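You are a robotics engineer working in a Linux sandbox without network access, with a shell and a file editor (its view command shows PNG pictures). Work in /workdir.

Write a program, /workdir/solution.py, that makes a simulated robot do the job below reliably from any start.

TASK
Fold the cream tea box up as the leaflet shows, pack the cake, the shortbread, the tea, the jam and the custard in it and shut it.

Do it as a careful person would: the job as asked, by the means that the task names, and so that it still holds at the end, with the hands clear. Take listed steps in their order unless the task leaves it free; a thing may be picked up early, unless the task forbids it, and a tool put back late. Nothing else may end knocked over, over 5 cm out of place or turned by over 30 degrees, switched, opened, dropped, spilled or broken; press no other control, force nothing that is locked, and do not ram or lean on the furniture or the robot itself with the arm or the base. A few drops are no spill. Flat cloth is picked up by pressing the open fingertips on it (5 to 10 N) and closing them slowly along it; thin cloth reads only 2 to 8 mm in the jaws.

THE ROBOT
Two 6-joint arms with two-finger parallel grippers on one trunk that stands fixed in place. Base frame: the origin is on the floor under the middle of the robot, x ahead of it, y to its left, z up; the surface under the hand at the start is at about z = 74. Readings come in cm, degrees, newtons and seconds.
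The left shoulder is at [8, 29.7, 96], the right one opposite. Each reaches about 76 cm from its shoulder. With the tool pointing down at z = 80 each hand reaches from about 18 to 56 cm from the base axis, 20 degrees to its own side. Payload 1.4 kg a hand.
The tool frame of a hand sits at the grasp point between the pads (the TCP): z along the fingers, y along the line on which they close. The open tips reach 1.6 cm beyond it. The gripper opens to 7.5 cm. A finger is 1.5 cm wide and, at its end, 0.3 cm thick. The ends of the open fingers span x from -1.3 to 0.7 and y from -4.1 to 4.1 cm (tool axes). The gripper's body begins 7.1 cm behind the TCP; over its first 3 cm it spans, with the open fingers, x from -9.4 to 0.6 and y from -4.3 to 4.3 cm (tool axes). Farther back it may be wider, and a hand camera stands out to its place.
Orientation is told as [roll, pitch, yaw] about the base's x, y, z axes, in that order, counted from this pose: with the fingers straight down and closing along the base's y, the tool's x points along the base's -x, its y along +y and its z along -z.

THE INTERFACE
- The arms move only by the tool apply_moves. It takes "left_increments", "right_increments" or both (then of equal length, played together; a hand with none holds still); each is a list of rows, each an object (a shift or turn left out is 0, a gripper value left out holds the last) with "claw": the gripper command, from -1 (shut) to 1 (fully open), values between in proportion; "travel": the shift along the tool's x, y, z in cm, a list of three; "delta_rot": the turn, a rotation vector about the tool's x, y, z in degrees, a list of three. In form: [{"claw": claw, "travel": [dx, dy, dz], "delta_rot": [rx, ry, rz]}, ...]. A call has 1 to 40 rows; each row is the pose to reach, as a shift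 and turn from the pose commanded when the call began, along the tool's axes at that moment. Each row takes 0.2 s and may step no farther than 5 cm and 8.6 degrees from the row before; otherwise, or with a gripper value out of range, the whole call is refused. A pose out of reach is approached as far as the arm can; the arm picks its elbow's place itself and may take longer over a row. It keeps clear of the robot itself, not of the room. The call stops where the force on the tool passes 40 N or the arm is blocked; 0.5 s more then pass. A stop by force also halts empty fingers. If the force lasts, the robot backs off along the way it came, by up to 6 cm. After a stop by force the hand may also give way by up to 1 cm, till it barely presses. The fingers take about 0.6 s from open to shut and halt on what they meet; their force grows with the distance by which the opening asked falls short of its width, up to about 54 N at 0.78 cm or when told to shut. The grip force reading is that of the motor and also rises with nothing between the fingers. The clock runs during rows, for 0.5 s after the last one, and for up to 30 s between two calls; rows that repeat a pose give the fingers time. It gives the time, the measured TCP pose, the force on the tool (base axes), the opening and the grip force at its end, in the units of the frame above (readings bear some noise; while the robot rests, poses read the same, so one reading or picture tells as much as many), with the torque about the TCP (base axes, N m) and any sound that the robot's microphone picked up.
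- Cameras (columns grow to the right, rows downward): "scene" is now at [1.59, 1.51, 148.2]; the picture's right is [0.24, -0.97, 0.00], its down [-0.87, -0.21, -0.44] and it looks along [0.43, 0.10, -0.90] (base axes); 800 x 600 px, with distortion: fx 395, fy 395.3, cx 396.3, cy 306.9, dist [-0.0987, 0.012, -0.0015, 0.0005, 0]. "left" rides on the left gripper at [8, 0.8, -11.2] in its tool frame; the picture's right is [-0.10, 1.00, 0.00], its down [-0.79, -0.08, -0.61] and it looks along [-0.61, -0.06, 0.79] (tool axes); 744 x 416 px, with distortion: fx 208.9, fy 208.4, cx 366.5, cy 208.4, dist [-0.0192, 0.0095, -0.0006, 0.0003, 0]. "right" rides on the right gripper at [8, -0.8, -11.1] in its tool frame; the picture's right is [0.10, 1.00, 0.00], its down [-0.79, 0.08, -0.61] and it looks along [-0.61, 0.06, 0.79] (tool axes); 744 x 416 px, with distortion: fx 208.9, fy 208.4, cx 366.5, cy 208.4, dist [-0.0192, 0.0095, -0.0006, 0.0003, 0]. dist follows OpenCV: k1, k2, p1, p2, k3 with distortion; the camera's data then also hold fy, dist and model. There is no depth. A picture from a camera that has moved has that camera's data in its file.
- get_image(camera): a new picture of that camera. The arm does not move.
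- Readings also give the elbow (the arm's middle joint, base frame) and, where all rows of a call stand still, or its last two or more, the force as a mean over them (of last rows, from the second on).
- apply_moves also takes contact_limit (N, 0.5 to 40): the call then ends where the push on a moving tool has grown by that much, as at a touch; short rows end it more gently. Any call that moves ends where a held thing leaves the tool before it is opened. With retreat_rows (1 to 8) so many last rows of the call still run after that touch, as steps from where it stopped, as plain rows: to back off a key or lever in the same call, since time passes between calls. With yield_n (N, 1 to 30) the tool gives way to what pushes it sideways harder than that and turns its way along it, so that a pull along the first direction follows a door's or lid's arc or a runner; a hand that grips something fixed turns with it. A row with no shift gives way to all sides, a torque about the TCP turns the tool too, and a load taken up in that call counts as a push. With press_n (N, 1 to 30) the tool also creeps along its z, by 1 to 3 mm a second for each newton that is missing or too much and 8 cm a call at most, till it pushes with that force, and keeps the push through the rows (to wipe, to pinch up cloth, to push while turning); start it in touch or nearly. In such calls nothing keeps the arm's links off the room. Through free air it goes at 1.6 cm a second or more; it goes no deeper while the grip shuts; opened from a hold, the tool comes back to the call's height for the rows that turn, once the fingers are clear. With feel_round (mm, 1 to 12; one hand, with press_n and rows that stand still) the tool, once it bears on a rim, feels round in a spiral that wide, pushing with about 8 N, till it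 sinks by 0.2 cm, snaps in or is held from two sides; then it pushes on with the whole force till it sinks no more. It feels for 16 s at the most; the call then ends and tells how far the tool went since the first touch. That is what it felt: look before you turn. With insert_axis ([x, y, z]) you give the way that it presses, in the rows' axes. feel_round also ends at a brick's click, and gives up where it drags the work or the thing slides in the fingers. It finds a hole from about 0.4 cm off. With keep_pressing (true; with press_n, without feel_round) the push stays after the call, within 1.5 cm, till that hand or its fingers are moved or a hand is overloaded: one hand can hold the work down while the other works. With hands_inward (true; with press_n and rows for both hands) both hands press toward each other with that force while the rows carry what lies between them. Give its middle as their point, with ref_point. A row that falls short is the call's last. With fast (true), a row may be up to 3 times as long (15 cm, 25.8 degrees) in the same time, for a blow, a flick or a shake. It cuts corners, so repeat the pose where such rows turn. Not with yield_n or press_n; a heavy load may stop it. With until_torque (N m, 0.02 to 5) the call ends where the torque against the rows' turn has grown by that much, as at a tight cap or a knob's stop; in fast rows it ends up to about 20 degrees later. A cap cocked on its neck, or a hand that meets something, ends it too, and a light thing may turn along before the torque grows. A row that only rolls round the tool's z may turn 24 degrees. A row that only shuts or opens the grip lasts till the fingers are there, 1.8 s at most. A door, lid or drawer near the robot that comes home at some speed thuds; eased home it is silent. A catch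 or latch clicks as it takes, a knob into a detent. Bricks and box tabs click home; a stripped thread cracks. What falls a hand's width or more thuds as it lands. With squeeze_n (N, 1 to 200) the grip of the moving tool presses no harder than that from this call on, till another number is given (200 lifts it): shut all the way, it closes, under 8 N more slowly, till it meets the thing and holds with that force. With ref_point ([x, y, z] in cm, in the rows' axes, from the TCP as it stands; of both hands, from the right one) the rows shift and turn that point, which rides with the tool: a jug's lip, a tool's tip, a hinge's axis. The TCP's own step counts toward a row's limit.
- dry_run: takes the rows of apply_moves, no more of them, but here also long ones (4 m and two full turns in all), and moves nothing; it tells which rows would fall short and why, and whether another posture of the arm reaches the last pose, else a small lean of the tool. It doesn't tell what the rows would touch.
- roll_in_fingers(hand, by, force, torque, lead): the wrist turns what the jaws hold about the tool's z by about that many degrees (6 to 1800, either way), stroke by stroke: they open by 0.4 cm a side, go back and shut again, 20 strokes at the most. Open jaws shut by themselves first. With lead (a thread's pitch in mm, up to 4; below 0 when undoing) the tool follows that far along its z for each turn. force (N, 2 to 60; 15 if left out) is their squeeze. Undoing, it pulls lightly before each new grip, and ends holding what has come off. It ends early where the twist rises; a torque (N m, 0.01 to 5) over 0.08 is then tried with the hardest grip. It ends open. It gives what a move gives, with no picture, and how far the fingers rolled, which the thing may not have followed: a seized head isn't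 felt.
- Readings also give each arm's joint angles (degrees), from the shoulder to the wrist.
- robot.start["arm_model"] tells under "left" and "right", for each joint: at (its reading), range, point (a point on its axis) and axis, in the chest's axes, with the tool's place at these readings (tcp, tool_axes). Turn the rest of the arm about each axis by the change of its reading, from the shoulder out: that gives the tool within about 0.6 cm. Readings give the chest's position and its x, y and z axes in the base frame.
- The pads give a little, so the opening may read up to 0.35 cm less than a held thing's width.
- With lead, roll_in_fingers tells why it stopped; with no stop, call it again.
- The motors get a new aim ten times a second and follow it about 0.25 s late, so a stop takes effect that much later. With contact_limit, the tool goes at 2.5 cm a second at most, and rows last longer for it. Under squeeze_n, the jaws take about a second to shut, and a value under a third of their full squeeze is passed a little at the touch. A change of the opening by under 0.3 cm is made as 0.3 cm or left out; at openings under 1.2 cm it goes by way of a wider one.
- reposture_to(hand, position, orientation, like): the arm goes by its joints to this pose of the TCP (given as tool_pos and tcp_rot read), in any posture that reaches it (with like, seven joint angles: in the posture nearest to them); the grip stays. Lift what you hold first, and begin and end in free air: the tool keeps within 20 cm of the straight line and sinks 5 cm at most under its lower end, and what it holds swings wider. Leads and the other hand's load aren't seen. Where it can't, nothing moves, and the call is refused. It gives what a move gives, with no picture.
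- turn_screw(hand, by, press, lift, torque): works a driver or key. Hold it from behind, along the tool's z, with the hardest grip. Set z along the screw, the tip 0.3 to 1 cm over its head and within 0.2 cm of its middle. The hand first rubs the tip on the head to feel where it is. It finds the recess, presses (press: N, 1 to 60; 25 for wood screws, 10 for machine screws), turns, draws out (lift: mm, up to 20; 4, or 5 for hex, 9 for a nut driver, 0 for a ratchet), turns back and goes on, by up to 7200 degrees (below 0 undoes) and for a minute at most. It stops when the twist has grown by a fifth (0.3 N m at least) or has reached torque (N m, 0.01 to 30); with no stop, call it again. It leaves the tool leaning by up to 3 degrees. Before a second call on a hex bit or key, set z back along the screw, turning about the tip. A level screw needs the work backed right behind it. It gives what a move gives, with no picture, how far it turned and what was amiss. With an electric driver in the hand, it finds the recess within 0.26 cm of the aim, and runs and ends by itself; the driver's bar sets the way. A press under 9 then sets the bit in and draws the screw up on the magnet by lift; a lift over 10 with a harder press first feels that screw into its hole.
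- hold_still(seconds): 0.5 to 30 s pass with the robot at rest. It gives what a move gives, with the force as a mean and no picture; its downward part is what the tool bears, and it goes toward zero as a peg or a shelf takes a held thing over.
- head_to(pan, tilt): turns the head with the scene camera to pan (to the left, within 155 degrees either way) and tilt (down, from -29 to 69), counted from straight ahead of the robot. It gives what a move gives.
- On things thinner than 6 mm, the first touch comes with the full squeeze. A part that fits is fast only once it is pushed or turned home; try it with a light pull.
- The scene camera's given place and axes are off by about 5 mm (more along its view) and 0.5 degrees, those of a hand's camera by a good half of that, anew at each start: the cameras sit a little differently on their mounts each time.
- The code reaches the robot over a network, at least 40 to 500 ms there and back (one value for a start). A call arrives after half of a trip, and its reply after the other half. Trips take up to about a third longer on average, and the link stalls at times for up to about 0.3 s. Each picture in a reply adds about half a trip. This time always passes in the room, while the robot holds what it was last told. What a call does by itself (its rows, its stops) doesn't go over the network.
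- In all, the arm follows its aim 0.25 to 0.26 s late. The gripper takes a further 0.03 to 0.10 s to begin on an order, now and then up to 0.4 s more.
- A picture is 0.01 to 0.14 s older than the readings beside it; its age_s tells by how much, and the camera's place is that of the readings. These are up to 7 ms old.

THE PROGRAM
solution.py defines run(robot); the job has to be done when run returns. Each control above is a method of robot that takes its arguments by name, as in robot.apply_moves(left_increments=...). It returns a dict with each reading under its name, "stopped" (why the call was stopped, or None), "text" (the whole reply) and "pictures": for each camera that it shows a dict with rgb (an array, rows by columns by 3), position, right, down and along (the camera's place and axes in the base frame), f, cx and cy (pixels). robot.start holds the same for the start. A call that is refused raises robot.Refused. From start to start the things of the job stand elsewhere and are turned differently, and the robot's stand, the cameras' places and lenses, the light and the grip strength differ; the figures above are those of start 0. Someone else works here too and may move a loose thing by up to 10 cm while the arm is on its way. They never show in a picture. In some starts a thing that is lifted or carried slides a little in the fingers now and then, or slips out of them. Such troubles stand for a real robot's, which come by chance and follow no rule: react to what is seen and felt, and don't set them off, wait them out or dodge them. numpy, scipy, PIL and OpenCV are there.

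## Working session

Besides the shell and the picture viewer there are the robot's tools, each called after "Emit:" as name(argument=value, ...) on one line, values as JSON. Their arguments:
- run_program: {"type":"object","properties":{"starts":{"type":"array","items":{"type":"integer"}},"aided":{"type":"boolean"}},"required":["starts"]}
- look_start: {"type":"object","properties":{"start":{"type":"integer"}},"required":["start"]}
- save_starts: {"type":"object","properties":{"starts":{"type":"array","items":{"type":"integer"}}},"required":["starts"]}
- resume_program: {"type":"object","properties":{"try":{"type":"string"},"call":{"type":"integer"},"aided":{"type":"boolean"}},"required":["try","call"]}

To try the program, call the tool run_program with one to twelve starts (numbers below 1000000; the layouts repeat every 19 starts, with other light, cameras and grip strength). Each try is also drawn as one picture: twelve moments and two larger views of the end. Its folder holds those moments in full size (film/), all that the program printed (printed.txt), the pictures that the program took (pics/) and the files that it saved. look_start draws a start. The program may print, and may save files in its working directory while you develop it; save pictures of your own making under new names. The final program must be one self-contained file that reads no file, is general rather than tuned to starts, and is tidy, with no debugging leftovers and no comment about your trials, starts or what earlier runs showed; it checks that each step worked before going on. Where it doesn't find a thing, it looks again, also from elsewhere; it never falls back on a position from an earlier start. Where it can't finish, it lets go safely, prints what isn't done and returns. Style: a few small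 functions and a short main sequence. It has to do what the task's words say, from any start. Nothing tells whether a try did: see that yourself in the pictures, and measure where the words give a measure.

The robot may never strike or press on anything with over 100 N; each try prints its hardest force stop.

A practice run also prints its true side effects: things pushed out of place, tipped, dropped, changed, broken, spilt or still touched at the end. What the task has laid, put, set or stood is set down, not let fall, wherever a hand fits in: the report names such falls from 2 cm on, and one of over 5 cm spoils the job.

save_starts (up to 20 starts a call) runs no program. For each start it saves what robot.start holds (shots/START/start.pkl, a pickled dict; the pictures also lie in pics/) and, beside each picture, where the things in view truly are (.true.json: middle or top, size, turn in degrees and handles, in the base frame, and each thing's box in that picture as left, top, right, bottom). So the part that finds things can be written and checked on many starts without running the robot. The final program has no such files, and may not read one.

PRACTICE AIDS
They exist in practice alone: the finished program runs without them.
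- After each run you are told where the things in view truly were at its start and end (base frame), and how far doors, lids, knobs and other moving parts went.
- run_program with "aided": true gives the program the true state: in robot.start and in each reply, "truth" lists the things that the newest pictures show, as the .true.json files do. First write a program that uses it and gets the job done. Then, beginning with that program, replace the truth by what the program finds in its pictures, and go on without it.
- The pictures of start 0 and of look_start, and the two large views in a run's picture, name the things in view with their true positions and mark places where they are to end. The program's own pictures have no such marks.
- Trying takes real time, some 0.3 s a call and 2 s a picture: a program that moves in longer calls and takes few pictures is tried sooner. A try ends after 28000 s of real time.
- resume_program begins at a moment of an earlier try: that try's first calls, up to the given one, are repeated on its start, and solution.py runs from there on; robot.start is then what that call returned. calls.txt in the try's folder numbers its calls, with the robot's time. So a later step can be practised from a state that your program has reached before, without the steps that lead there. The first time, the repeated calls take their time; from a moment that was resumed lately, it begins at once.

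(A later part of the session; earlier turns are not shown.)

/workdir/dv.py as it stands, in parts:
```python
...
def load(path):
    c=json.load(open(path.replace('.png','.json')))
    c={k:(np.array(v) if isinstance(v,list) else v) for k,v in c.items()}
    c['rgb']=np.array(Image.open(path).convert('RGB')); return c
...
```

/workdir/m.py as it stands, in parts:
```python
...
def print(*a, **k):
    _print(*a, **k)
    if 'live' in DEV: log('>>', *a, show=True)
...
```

```bash
cd /workdir && cat src/e_fold.py src/f_pack.py src/g_main.py
```

```text
# ---------------------------------------------------------------- folding

class Bend(NamedTuple):
    """How far, how hard and how long a crease is bent, and the least angle at which it must stay."""
    end: float
    newtons: float
    seconds: float
    need: float


SIDE, WING, FLAP = Bend(150, 17, 30, 86), Bend(163, 4, 15, 90), Bend(110, 4, 0, 40)
EARS = {'front': Bend(158, 1, 4, 76), 'back': Bend(165, 1, 10, 86)}


def inspect(rig, hand, y, names=(), guesses=(), camera=-X_AXIS):
    """Draws a hand back to where it hides nothing, and measures creases. Returns the sum of their angles."""
    rig.go(hand, leaning(hand, rig.spot(1, y, 12), camera, hand.opening), 10)
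    look(rig, hand, names, guesses)
    return sum(map(rig.belief.angle, names))


class Crease:
    """A level crease of a panel, with waypoints in the plane across it: out from the crease, and up."""

    def __init__(self, rig, name, along=0):
        _, point, out, outline = BLANK.PANELS[name]
        axes, lengthwise = rig.belief.box()[1], np.abs([out[1], out[0], 0])
        self.length = ((np.array(outline) - point) @ out).max() - 0.3 * (name == 'inner')
        self.origin = rig.spot(*point, CARD / 2) + along * axes @ lengthwise
        self.out, self.camera = axes @ [*out, 0], -axes @ lengthwise
        self.outer = np.sign(frame(DOWN, self.camera)[:, 1] @ self.out)

    def way(self, place, gap, finger, roll=0, force=(0, 0)):
        """Puts a fingertip (1 the outer, -1 the inner) at a place, with the hand rolled inward by so many radians."""
        axes = frame(self.out * np.sin(roll) + DOWN * np.cos(roll), self.camera)
        return Way(self.origin + place[0] * self.out + place[1] * Z_AXIS, axes, gap,
                   np.array([0, self.outer * finger * gap / 2, 1.6]), force[0] * self.out + force[1] * Z_AXIS)

    def span(self, inner, outer, force=(0, 0)):
        """Puts both fingertips at their places."""
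        gap = np.subtract(outer, inner)
        return self.way(inner, np.hypot(*gap), -1, np.arctan2(gap[1], gap[0]), force)


def polar(radius, degrees):
    return radius * np.array([np.cos(np.radians(degrees)), np.sin(np.radians(degrees))])


def pry(rig, hand, crease, start, end=56):
    """Bends a flat panel up: one finger presses behind the crease, the other catches the edge, and the hand rolls."""
    edge = polar(crease.length, start)
    back, bite = min(2.2, 6.85 - edge[0]), min(0.9, edge[1] + 0.42)

    def stance(degrees, opening=0):
        span = polar(crease.length, degrees) + [back - 0.2, 0]
        gap, roll = np.sqrt(span @ span - bite ** 2), np.arctan2(span[1], span[0]) - np.arcsin(bite / np.hypot(*span))
        return crease.way((0.2 - back, CARD / 2), max(gap, opening), -1, roll, (0, -20))._replace(opening=opening)

    astride, pinch = crease.way((OPEN / 4 - back, CARD / 2), OPEN, -0.5, -0.045), stance(start)
    press(rig, hand, astride, 20, 7)
    for tighter in (0.35, 0.7, 1.05):
        rig.move(hand, [pinch._replace(opening=2 * abs(pinch.on[1]) - tighter)], 1, 2, squeeze_n=200)
        if hand.reading('gripper_force') > 9:
            break
    hand.opening = 0
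    rig.move(hand, [stance(degrees) for degrees in np.linspace(start + 2, end, 10)], 1.5, squeeze_n=12)
    hand.opening = float(hand.reading('opening'))
    rig.move(hand, [stance(end, OPEN), astride.pressing(20)], 1.5, squeeze_n=200)
    rig.rise(hand, 8)


def crease_over(rig, hand, crease, start, bend):
    """Pushes a raised panel over with the outer finger, first by its edge, then by its face, and holds it there."""
    edge, radius, end = polar(crease.length, start), crease.length - 1.4, bend.end
    low = np.clip(edge[1] - 1.8, 0.2, radius)

    def face(degrees, off=0.2, push=4):
        return crease.way(polar(radius, degrees) + polar(off, degrees - 90), 3, 1, force=polar(push, degrees + 90))

    rig.reach(hand, crease.way(edge + [1.2, 1], OPEN, 1), 7)
    rig.trace(hand, [crease.way((edge[0] + 1.2, low), OPEN, 1)])
    ways = [crease.way((edge[0], low), OPEN, 1, force=(push, 0)) for push in (0, -4)]
    for degrees in np.arange(start + 8, 75, 8):
        out, up = polar(crease.length, degrees)
        ways.append(crease.way((out, min(low + up - edge[1], radius)), 5, 1, force=(-4, 2)))
    rig.move(hand, ways, 0.7)
    push = 3
    for degrees in np.r_[np.arange(90, end - 5, 11), end]:
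        for _ in range(3 if 105 < degrees < 140 else 1):
            way = face(degrees, push=push)
            rig.trace(hand, [way])
            if degrees < 105 or np.linalg.norm(hand.where(way.on) - way.point) < 0.6:
                break
            push = min(push + 1.2, 8)
    rig.move(hand, [face(end, push=bend.newtons)], 1)
    rig.wait(bend.seconds)
    rig.move(hand, [face(degrees, 0.4, 0) for degrees in np.linspace(end, 92, 5)]
             + [crease.way((1.5, up), 3, 1) for up in (radius + 1, 8)])


def fold_panel(rig, name, along, holder, bend):
    """Creases a flat panel with the right hand till it stays up at an angle, while the left one holds the card."""
    ends, enough = itertools.count(bend.end + 6, 6), itertools.chain((16, 15, 14), itertools.cycle((10, 18)))

    def act():
        hold(rig, rig.left, *holder)
        crease, angle = Crease(rig, name, along), max(rig.belief.angle(name), 0)
        if angle < next(enough):
            pry(rig, rig.right, crease, angle)
        else:
            end = min(next(ends), 174) if angle > 32 else bend.end
            crease_over(rig, rig.right, crease, max(angle, 15), bend._replace(end=end))

    def check():
        aside, camera = {SIDE: (-15, -Y_AXIS), WING: (-32, -Y_AXIS), FLAP: (-34, -X_AXIS)}[bend]
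        ears = [child for child in BLANK.NAMES if BLANK.PANELS[child][0] == name]
        shapes = [(angle, *[ear] * len(ears)) for angle in range(0, 115, 4)
                  for ear in ((0, -15, -30, -45) if ears and angle > 75 else (0,))]
        inspect(rig, rig.right, aside, [name] + ears, shapes, camera)
        return rig.belief.angle(name) > bend.need

    persist(rig, f'fold the {name}', act, check, 14)


def swing_ear(rig, hand, s, t, bend):
    """Swings an ear in, pinches it against its side and sets that upright again. s and t are the signs of its X and Y."""
    box = rig.belief.box()[1]
    axes = frame(DOWN * np.cos(0.58) - t * box[:, 1] * np.sin(0.58), t * box[:, 1])
    outer = np.sign(axes[:, 1] @ box[:, 0]) * s

    def way(inward, ahead, gap, finger, z=1.6, force=(0, 0)):
        """Puts a finger's leading edge so far inward of the ear's crease, and ahead of it along the unfolded ear."""
        return Way(rig.spot(s * (9.65 - inward), t * (7.82 + ahead), z), axes, gap,
                   np.array([-0.6, outer * finger * gap / 2, 1.6]), box @ [-s * force[0], t * force[1], 0])

    def arc(degrees, radius, finger):
        ahead, inward = polar(radius, degrees) + polar(1, degrees - 90) * [0.5, 0.15]
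        gap = 4 if finger > 0 else inward + np.interp(degrees, (120, 135), (3.3, 0.25))
        return way(inward, ahead, gap, finger, force=polar(bend.newtons, -degrees))

    rig.reach(hand, way(-5, 2.8, 7, 1, 6.5), 8)
    rig.trace(hand, [way(-5, 2.8, 7, 1), way(-3, 3.6, 5.5, 1)], 1)
    rig.trace(hand, [arc(degrees, 4.7, 1) for degrees in (0, 15, 30, 45, 60, 75, 90, 100, 110)], 3)
    rig.move(hand, [arc(75, 4.7, 1), arc(50, 4.9, 1), way(3, 6, 4, 1), way(1.8, 6, 5.1, -1)])
    for group in ((40, 70, 90), (105, 120), np.linspace(135, bend.end, 3)):
        rig.trace(hand, [arc(degrees, np.interp(degrees, (70, 135), (2.8, 4.2)), -1) for degrees in group], 3)
    rig.wait(bend.seconds)
    rig.move(hand, [arc(degrees, 4.2, -1).pressing(0) for degrees in (145, 130, 110, 90, 65)] + [way(3.8, 3.5, 7, -1, 8)])
    if t > 0:
        rig.move(hand, [way(-2.6, -4, 0, 1, 8)])
        rig.trace(hand, [way(inward, -4, 0, 1, 4.1, (1, 0)) for inward in (-2.6, -1.4, -0.4)], 1)
        rig.move(hand, [way(-2, -4, 0, 1, z) for z in (4.1, 8)])


def fold_ears(rig, hand, helper, holder, end):
    """Folds in the two ears at the front or the back end."""
    t, bend = 1 if end == 'front' else -1, EARS[end]
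    for s, side in ((1, 'left'), (-1, 'right')):
        name = f'{side} {end} ear'

        def act():
            hold(rig, helper, *holder)
            swing_ear(rig, hand, s, t, bend)

        persist(rig, f'fold the {name}', act, lambda: inspect(rig, hand, 16 * t, [name], range(-50, 115, 5)) > bend.need)


def scoop_front(rig, hand):
    """Scoops the front up with the outer finger and bends it over the ears."""
    crease = Crease(rig, 'front')
    rig.reach(hand, crease.way((12.3, 2), OPEN, 1, -0.7), 8)
    rig.trace(hand, [crease.way(place, OPEN, 1, -0.7) for place in ((12.3, 0.25), (11.9, -0.4))], 1)
    rig.move(hand, [crease.way((9.2, -0.4), OPEN, 1, -0.7)], 1)
    rig.move(hand, [crease.way(polar(9, degrees), OPEN - degrees / 29, 1, degrees / 290 - 0.7)
                    for degrees in (10, 20, 30, 45, 60, 75, 85)], 1.5)
    arc = [crease.way(polar(4.1, degrees) + [0.8, 5.4], 4.5, 1, -0.4) for degrees in (115, 135, 155, 175)]
    rig.trace(hand, arc)
    rig.wait(3)
    rig.move(hand, arc[::-1] + [crease.way(place, 4.5, 1, -0.4) for place in ((4, 9), (6, 12))])


def inner_point(front, curl, off=0.2):
    """In the front crease's plane: where to push the inner wall, which is curled over by so many degrees."""
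    return (polar(5.31, front) + polar(0.67, front + min(0.7 * curl, 85))
            + polar(np.interp(curl, (50, 90), (3.3, 3.9)), front + curl) + polar(off, front + curl - 90))


def roll_front(rig, hand):
    """Rolls the inner wall over the ears with the inner finger, while the outer one backs the front wall."""
    crease = Crease(rig, 'front')
    start, rest = rig.belief.angle('front'), rig.belief.angle('top') + rig.belief.angle('inner')

    def level(front, curl, off=0.2, push=0):
        place = inner_point(front, curl, off)
        gap = min(6, np.interp(curl, (110, 145), (1.4, 0.4)) - place[0]) if curl > 100 else 6
        return crease.way(place, gap, -1, force=(0, -push))

    def cupped(curl):
        place = inner_point(87, curl)
        return crease.span(place, (0.45, min(3.8, place[1])), (0, -2))

    curls = np.arange(155, max(rest + 13, 47), -14)[::-1]
    if rest < 75:
        rig.reach(hand, level(start, rest, 2.5).shifted(Z_AXIS), 12)
        rig.trace(hand, [level(*angles) for angles in np.linspace((start, rest), (max(start, 76), max(rest + 8, 42)), 3)], 1)
        ways = [level(np.interp(curl, (60, 130), (78, 87)), curl, push=2) for curl in curls]
    else:
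        behind = [crease.way(polar(4, front) + [0.3, 0], OPEN, 1, -0.75) for front in np.linspace(start, 87, 3)]
        rig.reach(hand, behind[0].shifted(3.5 * crease.out), 12)
        rig.trace(hand, behind)
        ways = [cupped(curl) for curl in np.r_[min(rest, 125), curls[:-1], 155]]
    for way in ways:
        rig.trace(hand, [way], squeeze_n=10)
        if (hand.where(way.on) - way.point)[2] > 1.6:
            raise Stopped('the inner wall is caught on the ears')


def pinch_walls(rig, hand, crease):
    """Squeezes the front and inner walls together, rocking the tabs off the floor. True if a light squeeze did it."""
    hand.opening = 0
    for squeeze, height, roll in ((8, 1.7, 0), (16, 1.7, 0), (28, 1.9, -0.16), (36, 2, -0.08), (46, 2.2, 0)):
        rig.move(hand, [crease.way((-0.35, height), 0, 0, roll)], 1, 10, squeeze_n=squeeze)
        if hand.reading('opening') < 0.98:
            return squeeze < 20


def lock_tabs(rig, hand):
    """Pinches the walls together, so that the tabs are over their slots, and wipes the inner wall down."""
    crease, clicks = Crease(rig, 'front'), rig.clicks
    for _ in range(4):
        if pinch_walls(rig, hand, crease):
            break
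        hand.opening = float(hand.reading('opening'))
        rig.move(hand, [crease.way((0.2, 1.9), hand.opening + 0.9, 1)], 1, 3, squeeze_n=200)
    if not 0.7 < hand.reading('opening') < 1:
        raise Stopped('the two walls are not together between the fingers')
    for newtons in (10, 16, 22):
        if rig.clicks == clicks:
            rig.move(hand, [crease.way((-0.35, 0.3), 0, 0, force=(0, -newtons))], 1, 3, squeeze_n=16)


def release_front(rig, hand, helper):
    """Eases off, opens the fingers inside the box and lifts them out, while the other hand holds the box down."""
    crease, hand.trim = Crease(rig, 'front'), np.zeros(6)
    rig.move(hand, [hand.aimed()._replace(point=hand.where())], rest=2)
    rig.move(helper, [helper.aimed().pressing(20)])
    hand.opening = float(hand.reading('opening'))
    low, gap = hand.where()[2] - TABLE, max(hand.opening, 1.5)
    stages = ((0.4, low, gap), (0.9, low + 0.5, 7), (0.9, max(low + 2, 8), 7))
    rig.move(hand, [crease.way((out, up), gap, 1) for out, up, gap in stages], 1.5, squeeze_n=200)


def seat_tabs(rig, hand):
    """Presses the front wall's top down, so that the tabs go right home."""
    way = leaning(hand, rig.spot(0, 7.6, 5.6), rig.belief.box()[1][:, 1], 1.5)
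    rig.reach(hand, way.shifted(1.2 * Z_AXIS))
    for newtons in (3, 12, 20, 26):
        rig.move(hand, [way.pressing(newtons)], 1, 3)
    rig.rise(hand, 10)


FRONT = ['front', 'top', 'inner']
FRONT_SHAPES = [(0, top, 0) for top in range(0, 30, 5)] + [(90, 90, 90), (90, 79, 101)] + [
    (front, 0.6 * curl, 0.4 * curl) for front in range(20, 91, 10) for curl in range(20, 150, 15)]


def lift_front_edge(rig, holder):
    """Pries the front's free edge off the table, so that a finger will get under it."""
    def act():
        hold(rig, rig.right, *holder)
        pry(rig, rig.left, Crease(rig, 'inner', -2.3), max(rig.belief.angle('top'), next(lifts)), 62)

    lifts = itertools.count(0, 4)
    for _ in range(3):
        attempt(rig, 'lift the front edge', act)
        if attempt(rig, 'look at it', lambda: inspect(rig, rig.left, 22, ['top'], range(0, 40, 2)) > 4):
            break


def fold_front(rig, holder):
    """Raises the front wall and rolls it over the ears till its tabs click."""
    belief, hand, scoops, rig.clicks = rig.belief, rig.left, itertools.count(), 0

    def slope():
        return sum(map(belief.angle, FRONT))

    def stands():
        return inspect(rig, hand, 16, FRONT, FRONT_SHAPES) > 220 and belief.angle('front') > 84

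    def act():
        if slope() < 20 and next(scoops):
            lift_front_edge(rig, holder)
        hold(rig, rig.right, *holder)
        if slope() < 55:
            return scoop_front(rig, hand)
        try:
            roll_front(rig, hand)
            lock_tabs(rig, hand)
        except Stopped as why:
            print(f'Stopped while rolling the front wall over: {why}')
        release_front(rig, hand, rig.right)

    def check():
        if stands():
            seat_tabs(rig, hand)
            return stands() and rig.clicks

    persist(rig, 'lock the front wall', act, check, 10)
    belief.lock(FRONT + ['left side', 'right side', 'left front ear', 'right front ear'])


def fold_tray(rig):
    """The leaflet's steps 2 to 5: sides up, ears in, front wall up and rolled over."""
    at_front, at_back = (-2.5, 11, -20), (-2.5, -6.8, 30)
    lift_front_edge(rig, at_back)
    for name, x in (('left side', CLOSE_IN), ('right side', FARTHER_OUT)):
        slide_box(rig, (x, FOLDING_Y), 11)
        fold_panel(rig, name, -4.5, at_front, SIDE)
    fold_ears(rig, rig.right, rig.left, at_front, 'back')
    clear_the_way(rig)
    fold_ears(rig, rig.left, rig.right, at_back, 'front')
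    fold_front(rig, at_back)


LID = ['back', 'lid']
LIFTED_SHAPES = [(back, lid) for back in range(0, 40, 3) for lid in range(0, 40 - back, 6)]


def lid_point(back, lid, reach, off=0):
    """In the back crease's plane: the point so far along the lid, and so far off its outer face."""
    return polar(5.31, back) + polar(reach, back + lid) + polar(off + CARD / 2, back + lid - 90)


def lift_lid(rig, hand):
    """Takes the flap and creases the back wall with it, so that the lid stays clear of the table."""
    hold(rig, rig.left, -2.5, 0, -20)
    crease = Crease(rig, 'back')

    def way(back, gap, depth=2.6):
        slope = min(back - 36, 35)
        return crease.way(lid_point(back, 0, 15.3, -CARD / 2) + polar(depth, slope + 90), gap, 0, np.radians(slope))

    start = max(rig.belief.angle('back'), 0)
    rig.reach(hand, way(start, 4, 6), 8)
    rig.trace(hand, [way(start, 4)])
    rig.move(hand, [way(start, 0)], rest=4, squeeze_n=8)
    rig.move(hand, [way(back, 0) for back in np.linspace(start, 64, 9)])
    rig.move(hand, [way(back, 0) for back in (55, 45, 35, 25, 18)] + [way(18, 3), way(18, 3, 7)], squeeze_n=200)


def crease_lid(rig):
    """Creases the flap, the wings and the back wall while the lid can still be pressed on the table."""
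    clear_the_way(rig)
    slide_box(rig, (FARTHER_OUT, PACKING_Y), 1)
    fold_panel(rig, 'flap', -2, (-2.5, -4.5, -25), FLAP)
    for name, x in (('right wing', FARTHER_OUT), ('left wing', CLOSE_IN)):
        slide_box(rig, (x, PACKING_Y), 1)
        fold_panel(rig, name, -24.3, (-2.1, -9.3, -22, 28), WING)
    persist(rig, 'raise the back wall', lambda: lift_lid(rig, rig.right),
            lambda: inspect(rig, rig.right, -36, LID, LIFTED_SHAPES) > 13)


# ---------------------------------------------------------------- packing and shutting

OVER_THE_WALL = 6.5


def pack_treat(rig, treat):
    """Sets a treat down on its berth, and again if it slipped or is seen off it. At the last, in the box will do."""
    def route(way):
        gate = None if is_boxed(rig, treat) else rig.spot(treat.berth[0], 12.5)
        return turned_to(way, rig.spot(*treat.berth, CARD), -rig.belief.box()[1][:, 0]), gate

    def act():
        inspect(rig, rig.left, 4)
        return move_treat(rig, treat, route, OVER_THE_WALL)

    for tries in range(9):
        clear_the_way(rig, TREATS[TREATS.index(treat):])
        set_down = attempt(rig, f'pack the {treat.name}', act)
        if locate(rig, treat) or set_down:
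            off = np.linalg.norm((rig.treats[treat] - rig.spot(*treat.berth))[:2])
            if set_down and off < 1.3 or tries > 2 and is_boxed(rig, treat):
                return
    raise GiveUp(f'could not pack the {treat.name}')


def pack(rig):
    park(rig, rig.right)
    for treat in TREATS:
        pack_treat(rig, treat)
    attempt(rig, 'look at the box', lambda: inspect(rig, rig.left, 4))


def swing_lid(rig, hand, helper):
    """Scoops the lid up and over till its wings catch behind the ears. The other hand keeps the box from sliding."""
    front, back = Crease(rig, 'front'), Crease(rig, 'back')

    def way(wall, lid, off=0.3):
        roll = np.interp(wall + lid, (40, 100, 160), (-0.9, -0.7, -0.65))
        return back.way(lid_point(wall, lid, np.interp(wall + lid, (40, 100), (12, 7.5)), off), 0, 0, roll)

    rig.go(helper, front.way((2.5, 3.5), 0, 0, -0.7), 9)
    rig.settle(helper, front.way((0.6, 3.5), 0, 0, -0.7))
    rig.go(hand, back.way((23.5, 1.2), 0, 0, -0.9), 16)
    rig.move(hand, [back.way((18.5, 1.2), 0, 0, -0.9), way(15, 0, 3), way(30, 3, 2.5), way(45, 5, 1.2),
                    way(60, 8), way(75, 11), way(88, 15)])
    rig.trace(hand, [way(89, 30), way(89, 45)])
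    rig.trace(hand, [way(89, 56), way(89, 64), way(89, 68, 0.1)], 1)


def tuck_flap(rig, hand, helper):
    """Cups the lid's corner, bends the flap in behind the front wall and presses the lid home."""
    front, back = Crease(rig, 'front'), Crease(rig, 'back')

    def cup(lid, flap, off=0, newtons=0):
        corner = lid_point(89, lid, 15.3, -CARD / 2) * [-1, 1] - [16.3, 0]
        top = corner + polar(-2, 91 - lid) + polar(CARD / 2 + off, 181 - lid)
        face = corner + polar(2.7, 91 - lid - flap) + polar(CARD / 2 + off, 181 - lid - flap)
        return front.span(top, face, (-newtons, 0))

    rig.move(hand, [front.way((5, 4), 0, 0, -0.7), front.way((6, 12), 2, 0, -0.5), cup(64, 55, 2)])
    rig.settle(hand, cup(68, 55, 1.5))
    rig.trace(hand, [cup(69, 55)], 1, 1)
    rig.move(helper, [helper.aimed().shifted(1.5 * Z_AXIS), back.way((2.5, 7), 0, 0, -0.5), back.way((1.5, 4), 0, 0, -0.5)])
    rig.settle(helper, back.way((1.5, 4), 0, 0, -0.5))
    rig.trace(helper, [back.way((-0.3, 4.2), 0, 0, -0.5, (-2, 0))], 1, 1)
    rig.trace(hand, [cup(*angles, newtons=2) for angles in
                     ((68, 75), (68, 95), (68, 108), (68, 118), (75, 116), (81, 112))], 1, 1)
    rig.trace(hand, [front.span(top, face, (0, -2)) for top, face in
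                     (((-3.8, 7.0), (-1.4, 5.5)), ((-3.9, 6.2), (-0.7, 5.5)), ((-3.9, 5.7), (1.0, 5.5)),
                      ((-3.5, 5.3), (1.4, 4.6)))], 1, 1)
    rig.rise(hand, 12)
    rig.move(helper, [back.way((3, 8), 0, 0, -0.5)])


LID_SHAPES = [(back, lid) for back in range(20, 91, 10) for lid in range(0, 91, 10)] + [(88, 75), (88, 86)]


def shut(rig):
    """The leaflet's steps 6 to 8: back wall up, wings and flap in, lid shut."""
    def slope():
        return sum(map(rig.belief.angle, LID))

    def act():
        if slope() < 168:
            swing_lid(rig, rig.right, rig.left)
            tuck_flap(rig, rig.left, rig.right)
        else:
            press(rig, rig.left, leaning(rig.left, rig.spot(0, 5.8, 5.6), -X_AXIS), 8, 12)

    def check():
        park(rig, rig.right)
        rig.belief.expect('flap', 88, 5)
        inspect(rig, rig.left, 17, LID, LID_SHAPES)
        camera = rig.picture('scene')
        return slope() > 177.5 and all(find_treat(camera, treat) is None for treat in TREATS[:3])

    persist(rig, 'shut the lid', act, check)


# ---------------------------------------------------------------- the job

def run(robot):
    rig = Rig(robot)
    steps = [get_ready, fold_tray, crease_lid, pack, shut]
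    try:
        while steps:
            steps[0](rig)
            steps.pop(0)
        park(rig, *rig.hands)
        print('The box is folded, packed and shut.')
    except (GiveUp, Stopped, robot.Refused) as why:
        let_go(rig)
        print(f'Gave up: {why}. Not done:', ', '.join(step.__name__.replace('_', ' ') for step in steps))
```

```bash
cd /workdir && cat src/a_geo.py && ls truth | head -30 && python3 -c "
import json
d=json.load(open('truth/5.json')); print(type(d), list(d)[:10]); print(json.dumps(d)[:1200])"
```

```text
"""Folds the cream tea box, packs it and shuts it.

Lengths are in cm. The box's own frame has its origin on the table under the middle of the
floor panel, with X toward the box's left side, Y toward its front wall and Z up.
"""
import functools
import itertools
import re
from typing import NamedTuple

import cv2
import numpy as np
from scipy.spatial.transform import Rotation

TABLE = 74.0
CARD = 0.3
X_AXIS, Y_AXIS, Z_AXIS = np.eye(3)
DOWN = -Z_AXIS
OPEN = 7.5
TIP = np.array([0, 0, 1.6])


class GiveUp(Exception):
    """The job can't be finished."""


class Stopped(Exception):
    """A move was stopped or could not be followed."""


class Lost(Stopped):
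    """A treat got away from the fingers."""


# ---------------------------------------------------------------- geometry

def unit(v):
    v = np.asarray(v, float)
    return v / np.linalg.norm(v, axis=-1, keepdims=True)


def turn(rotvec):
    """The rotation matrix of a rotation vector in radians."""
    angle = np.sqrt(rotvec[0] ** 2 + rotvec[1] ** 2 + rotvec[2] ** 2)
    if angle < 1e-9:
        return np.eye(3)
    x, y, z = np.asarray(rotvec) / angle
    k = np.array([[0, -z, y], [z, 0, -x], [-y, x, 0]])
    return np.eye(3) + np.sin(angle) * k + (1 - np.cos(angle)) * k @ k


def spin(axis, degrees):
    return turn(np.asarray(axis, float) * np.radians(degrees))


def rotvec_of(matrix):
    return Rotation.from_matrix(matrix).as_rotvec()


def frame(z, x):
    """Tool axes with the fingers along z and the camera's side as near to x as can be."""
    z = unit(z)
    x = unit(x - z * np.dot(x, z))
    return np.c_[x, np.cross(z, x), z]


def tool_axes(roll_pitch_yaw):
    return Rotation.from_euler('xyz', roll_pitch_yaw, degrees=True).as_matrix() @ np.diag([-1., 1, -1])


class Chain:
    """One arm's kinematics."""
    JOINTS = [0, 1, 3, 4, 5, 6]

    def __init__(self, start, side):
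        model, chest = start['arm_model'][side], np.round(start['chest position'], 1)
        self.home = np.radians(model['at'])[self.JOINTS]
        self.low, self.high = np.radians(model['range'])[self.JOINTS].T
        self.points = np.array(model['point'])[self.JOINTS] + chest
        self.axes = unit(np.array(model['axis'])[self.JOINTS])
        self.tcp = np.array(model['tcp']) + chest
        self.tool = Rotation.from_matrix(np.array(model['tool_axes']).T).as_matrix()

    def forward(self, q):
        """The TCP, the tool's axes, and a point on and the axis of each joint."""
        rot, shift, points, axes = np.eye(3), np.zeros(3), [], []
        for point, axis, angle in zip(self.points, self.axes, q - self.home):
            points.append(rot @ point + shift)
            axes.append(rot @ axis)
            rot = rot @ turn(axis * angle)
            shift = points[-1] - rot @ point
        return rot @ self.tcp + shift, rot @ self.tool, np.array(points), np.array(axes)

    def guess(self, pos, rot):
        """Joint angles from which to seek a pose."""
        out = pos - rot @ [4.4, 0, 18] - self.points[0]
        q = np.r_[np.arctan2(out[1], out[0]) * self.axes[0, 2], np.radians([30, 70, 80, 90, 0])]
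        _, tool, _, axes = self.forward(q)
        q[5] = np.arctan2(np.cross(tool[:, 0], rot[:, 0]) @ axes[5], tool[:, 0] @ rot[:, 0])
        return q

    def inverse(self, pos, rot, q, error):
        """The joint angles near q for a pose of the TCP, and by how much they miss it."""
        for _ in range(40):
            tcp, tool, points, axes = self.forward(q)
            miss = np.r_[pos - tcp, 20 * rotvec_of(rot @ tool.T)]
            if np.abs(miss).max() < 0.005:
                break
            jac = np.c_[np.cross(axes, tcp - points), 20 * axes].T
            step = np.linalg.solve(jac.T @ jac + 0.05 * np.eye(6), jac.T @ miss)
            q = np.clip(q + step * min(1, 0.4 / np.abs(step).max()), self.low + error, self.high + error)
        return q, np.abs(miss).max()


def block(xs, ys, zs):
    return np.array([(x, y, z) for x in xs for y in ys for z in zs], float)


def hand_shape(opening):
    """The corners of the hand's convex parts, in tool axes."""
    parts = []
    for sign in (1, -1):
        blade = np.vstack([block((-0.6, 0.6), (0, 0.3), [1.6]), block((-3.4, 0.6), (0, 1.4), [-1.6]),
                           block((-5.6, 0.6), (0, 2.6), [-3.8]), block((-5.6, 0.6), (0, 3.0), [-5.5])])
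        root = np.vstack([block((-9.4, 0.6), (0, 3.6), (-7.1, -5.4)), block([-5.6], (0, 2.6), [-3.8])])
        parts += [(part + [0, opening / 2, 0]) * [1, sign, 1] for part in (blade, root)]
    return parts + [block((-9.4, 0.6), (-4.3, 4.3), (-10.1, -7.1)), block((-7.6, -1.4), (-3, 3), (-20, -10.1)),
                    block((-1.4, 10), (-2.2, 2.2), (-14.2, -10.6))]


# ---------------------------------------------------------------- the blank

def both_halves(half):
    return half + [(-x, y) for x, y in half[::-1]]


def blank_panels():
    """For each panel: its parent, a point on its crease, the way out from there, its outline."""
    panels = {
        'floor': (None, (0, 0), (0, 0), both_halves([(9.65, -8.15), (9.65, 8.15)])),
        'front': ('floor', (0, 8.15), (0, 1), both_halves([(9.65, 8.15), (9.7, 13.46)])),
        'top': ('front', (0, 13.46), (0, 1), both_halves([(9.4, 13.46), (9.4, 14.13)])),
        'inner': ('top', (0, 14.13), (0, 1), both_halves(
            [(9.35, 14.13), (9.1, 19.1), (6.9, 19.1), (6.8, 19.4), (3.6, 19.4), (3.5, 19.1)])),
        'back': ('floor', (0, -8.15), (0, -1), both_halves([(9.6, -8.15), (9.6, -13.46)])),
        'lid': ('back', (0, -13.46), (0, -1), both_halves([(9.2, -13.46), (9.2, -28.76)])),
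        'flap': ('lid', (0, -28.76), (0, -1), both_halves([(8.75, -28.76), (7.55, -33.25)]))}
    side = [(9.65, -7.82), (14.97, -7.82), (14.97, 7.82), (9.65, 7.82)]
    ear = [(9.95, 7.82), (14.8, 7.82), (14.8, 11.9), (13.75, 13.65), (9.95, 13.65)]
    wing = [(9.2, -14.1), (10.2, -14.4), (11.2, -15.2), (12.4, -16.7), (13.7, -19.1), (13.7, -26.4), (9.2, -28.1)]
    for s, name in ((1, 'left'), (-1, 'right')):
        panels[name + ' side'] = ('floor', (s * 9.65, 0), (s, 0), np.array(side) * [s, 1])
        panels[name + ' front ear'] = (name + ' side', (0, 7.82), (0, 1), np.array(ear) * [s, 1])
        panels[name + ' back ear'] = (name + ' side', (0, -7.82), (0, -1), np.array(ear) * [s, -1])
        panels[name + ' wing'] = ('lid', (s * 9.2, 0), (s, 0), np.array(wing) * [s, 1])
    return panels


class Blank:
    """The card as hinged panels, with the edges and lines that a camera can see on it."""
    PANELS = blank_panels()
    NAMES = list(PANELS)
    SCALE, CORNER = 20, np.array([-18, -36])

    def __init__(self):
        self.labels = np.full((58 * self.SCALE, 36 * self.SCALE), -1, np.int16)
        self.moved_by = np.eye(len(self.NAMES), dtype=bool)
        edges = []
        lines = [(0, (s * 3.7, 7.45), (s * 7.0, 7.45)) for s in (1, -1)]
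        for i, (parent, point, out, outline) in enumerate(self.PANELS.values()):
            outline = np.array(outline, float)
            cv2.fillPoly(self.labels, [np.int32((outline - self.CORNER) * self.SCALE)], i)
            edges += [(i, a, b) for a, b in zip(outline, np.roll(outline, -1, 0))]
            if parent:
                self.moved_by[i] |= self.moved_by[self.NAMES.index(parent)]
                if self.NAMES[i] not in ('top', 'inner'):
                    lines.append((i, *outline[np.abs((outline - point) @ out) < 0.01]))
        samples = [(i, is_line, *point, *unit(np.subtract(b, a)))
                   for is_line, group in enumerate((edges, lines)) for i, a, b in group
                   for point in self.along(np.array(a), np.array(b))]
        samples = np.array(samples)
        self.panel, self.is_line = samples[:, 0].astype(int), samples[:, 1] > 0
        self.point, self.tangent = (np.c_[samples[:, k:k + 2], np.zeros(len(samples))] for k in (2, 4))
        aside = np.cross(self.tangent, Z_AXIS)
        left, right = (self.label_at((self.point + k * aside)[:, :2]) < 0 for k in (0.12, -0.12))
        self.cut_face = aside * (left * 1.0 - right)[:, None]

    @staticmethod
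    def along(a, b):
        count = int(np.linalg.norm(b - a) / 0.7)
        return [a + (b - a) * (k + 0.5) / count for k in range(count)]

    def place(self, pose, angles):
        """Each panel's rotation and shift from the flat drawing, and its crease's point and axis."""
        rots, shifts = [turn(Z_AXIS * pose[2])], [np.array([pose[0], pose[1], TABLE + CARD / 2])]
        pivots, axes = [shifts[0]], [Z_AXIS]
        for (parent, point, out, _), angle in zip(list(self.PANELS.values())[1:], angles):
            k, point, axis = self.NAMES.index(parent), np.array([*point, 0]), np.array([out[1], -out[0], 0])
            pivots.append(rots[k] @ point + shifts[k])
            axes.append(rots[k] @ axis)
            rots.append(rots[k] @ turn(axis * angle))
            shifts.append(pivots[-1] - rots[-1] @ point)
        return np.array(rots), np.array(shifts), np.array(pivots), np.array(axes)

    def label_at(self, flat):
        cells = np.clip((flat - self.CORNER) * self.SCALE, 0, np.array(self.labels.shape[::-1]) - 1).astype(int)
        return self.labels[cells[..., 1], cells[..., 0]]

    def cast(self, rots, shifts, eye, rays):
        """The first panel on each ray (-1 for none), and how far away it is."""
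        starts = np.einsum('pji,pj->pi', rots, eye - shifts)[:, None]
        rays = rays @ rots
        far = -starts[..., 2] / np.where(np.abs(rays[..., 2]) < 1e-6, 1e-6, rays[..., 2])
        labels = self.label_at(starts[..., :2] + rays[..., :2] * far[..., None])
        far[(labels != np.arange(len(rots))[:, None]) | (far < 0)] = np.inf
        return np.where(np.isfinite(far.min(0)), far.argmin(0), -1), far.min(0)


BLANK = Blank()
0.json
1.json
10.json
11.json
12.json
13.json
14.json
15.json
16.json
17.json
18.json
2.json
3.json
4.json
5.json
6.json
7.json
8.json
9.json
<class 'dict'> ['cake', 'shortbread', 'tea', 'jam', 'custard', 'box', 'near', 'left']
{"cake": [54.9, 7.4, -48.0], "shortbread": [32.3, 4.3, 96.0], "tea": [39.9, 19.5, 128.0], "jam": [49.0, 19.8, -77.0], "custard": [70.2, 7.3, 175.0], "box": [45.4, -21.0, -48.0], "near": 26, "left": 45}
```

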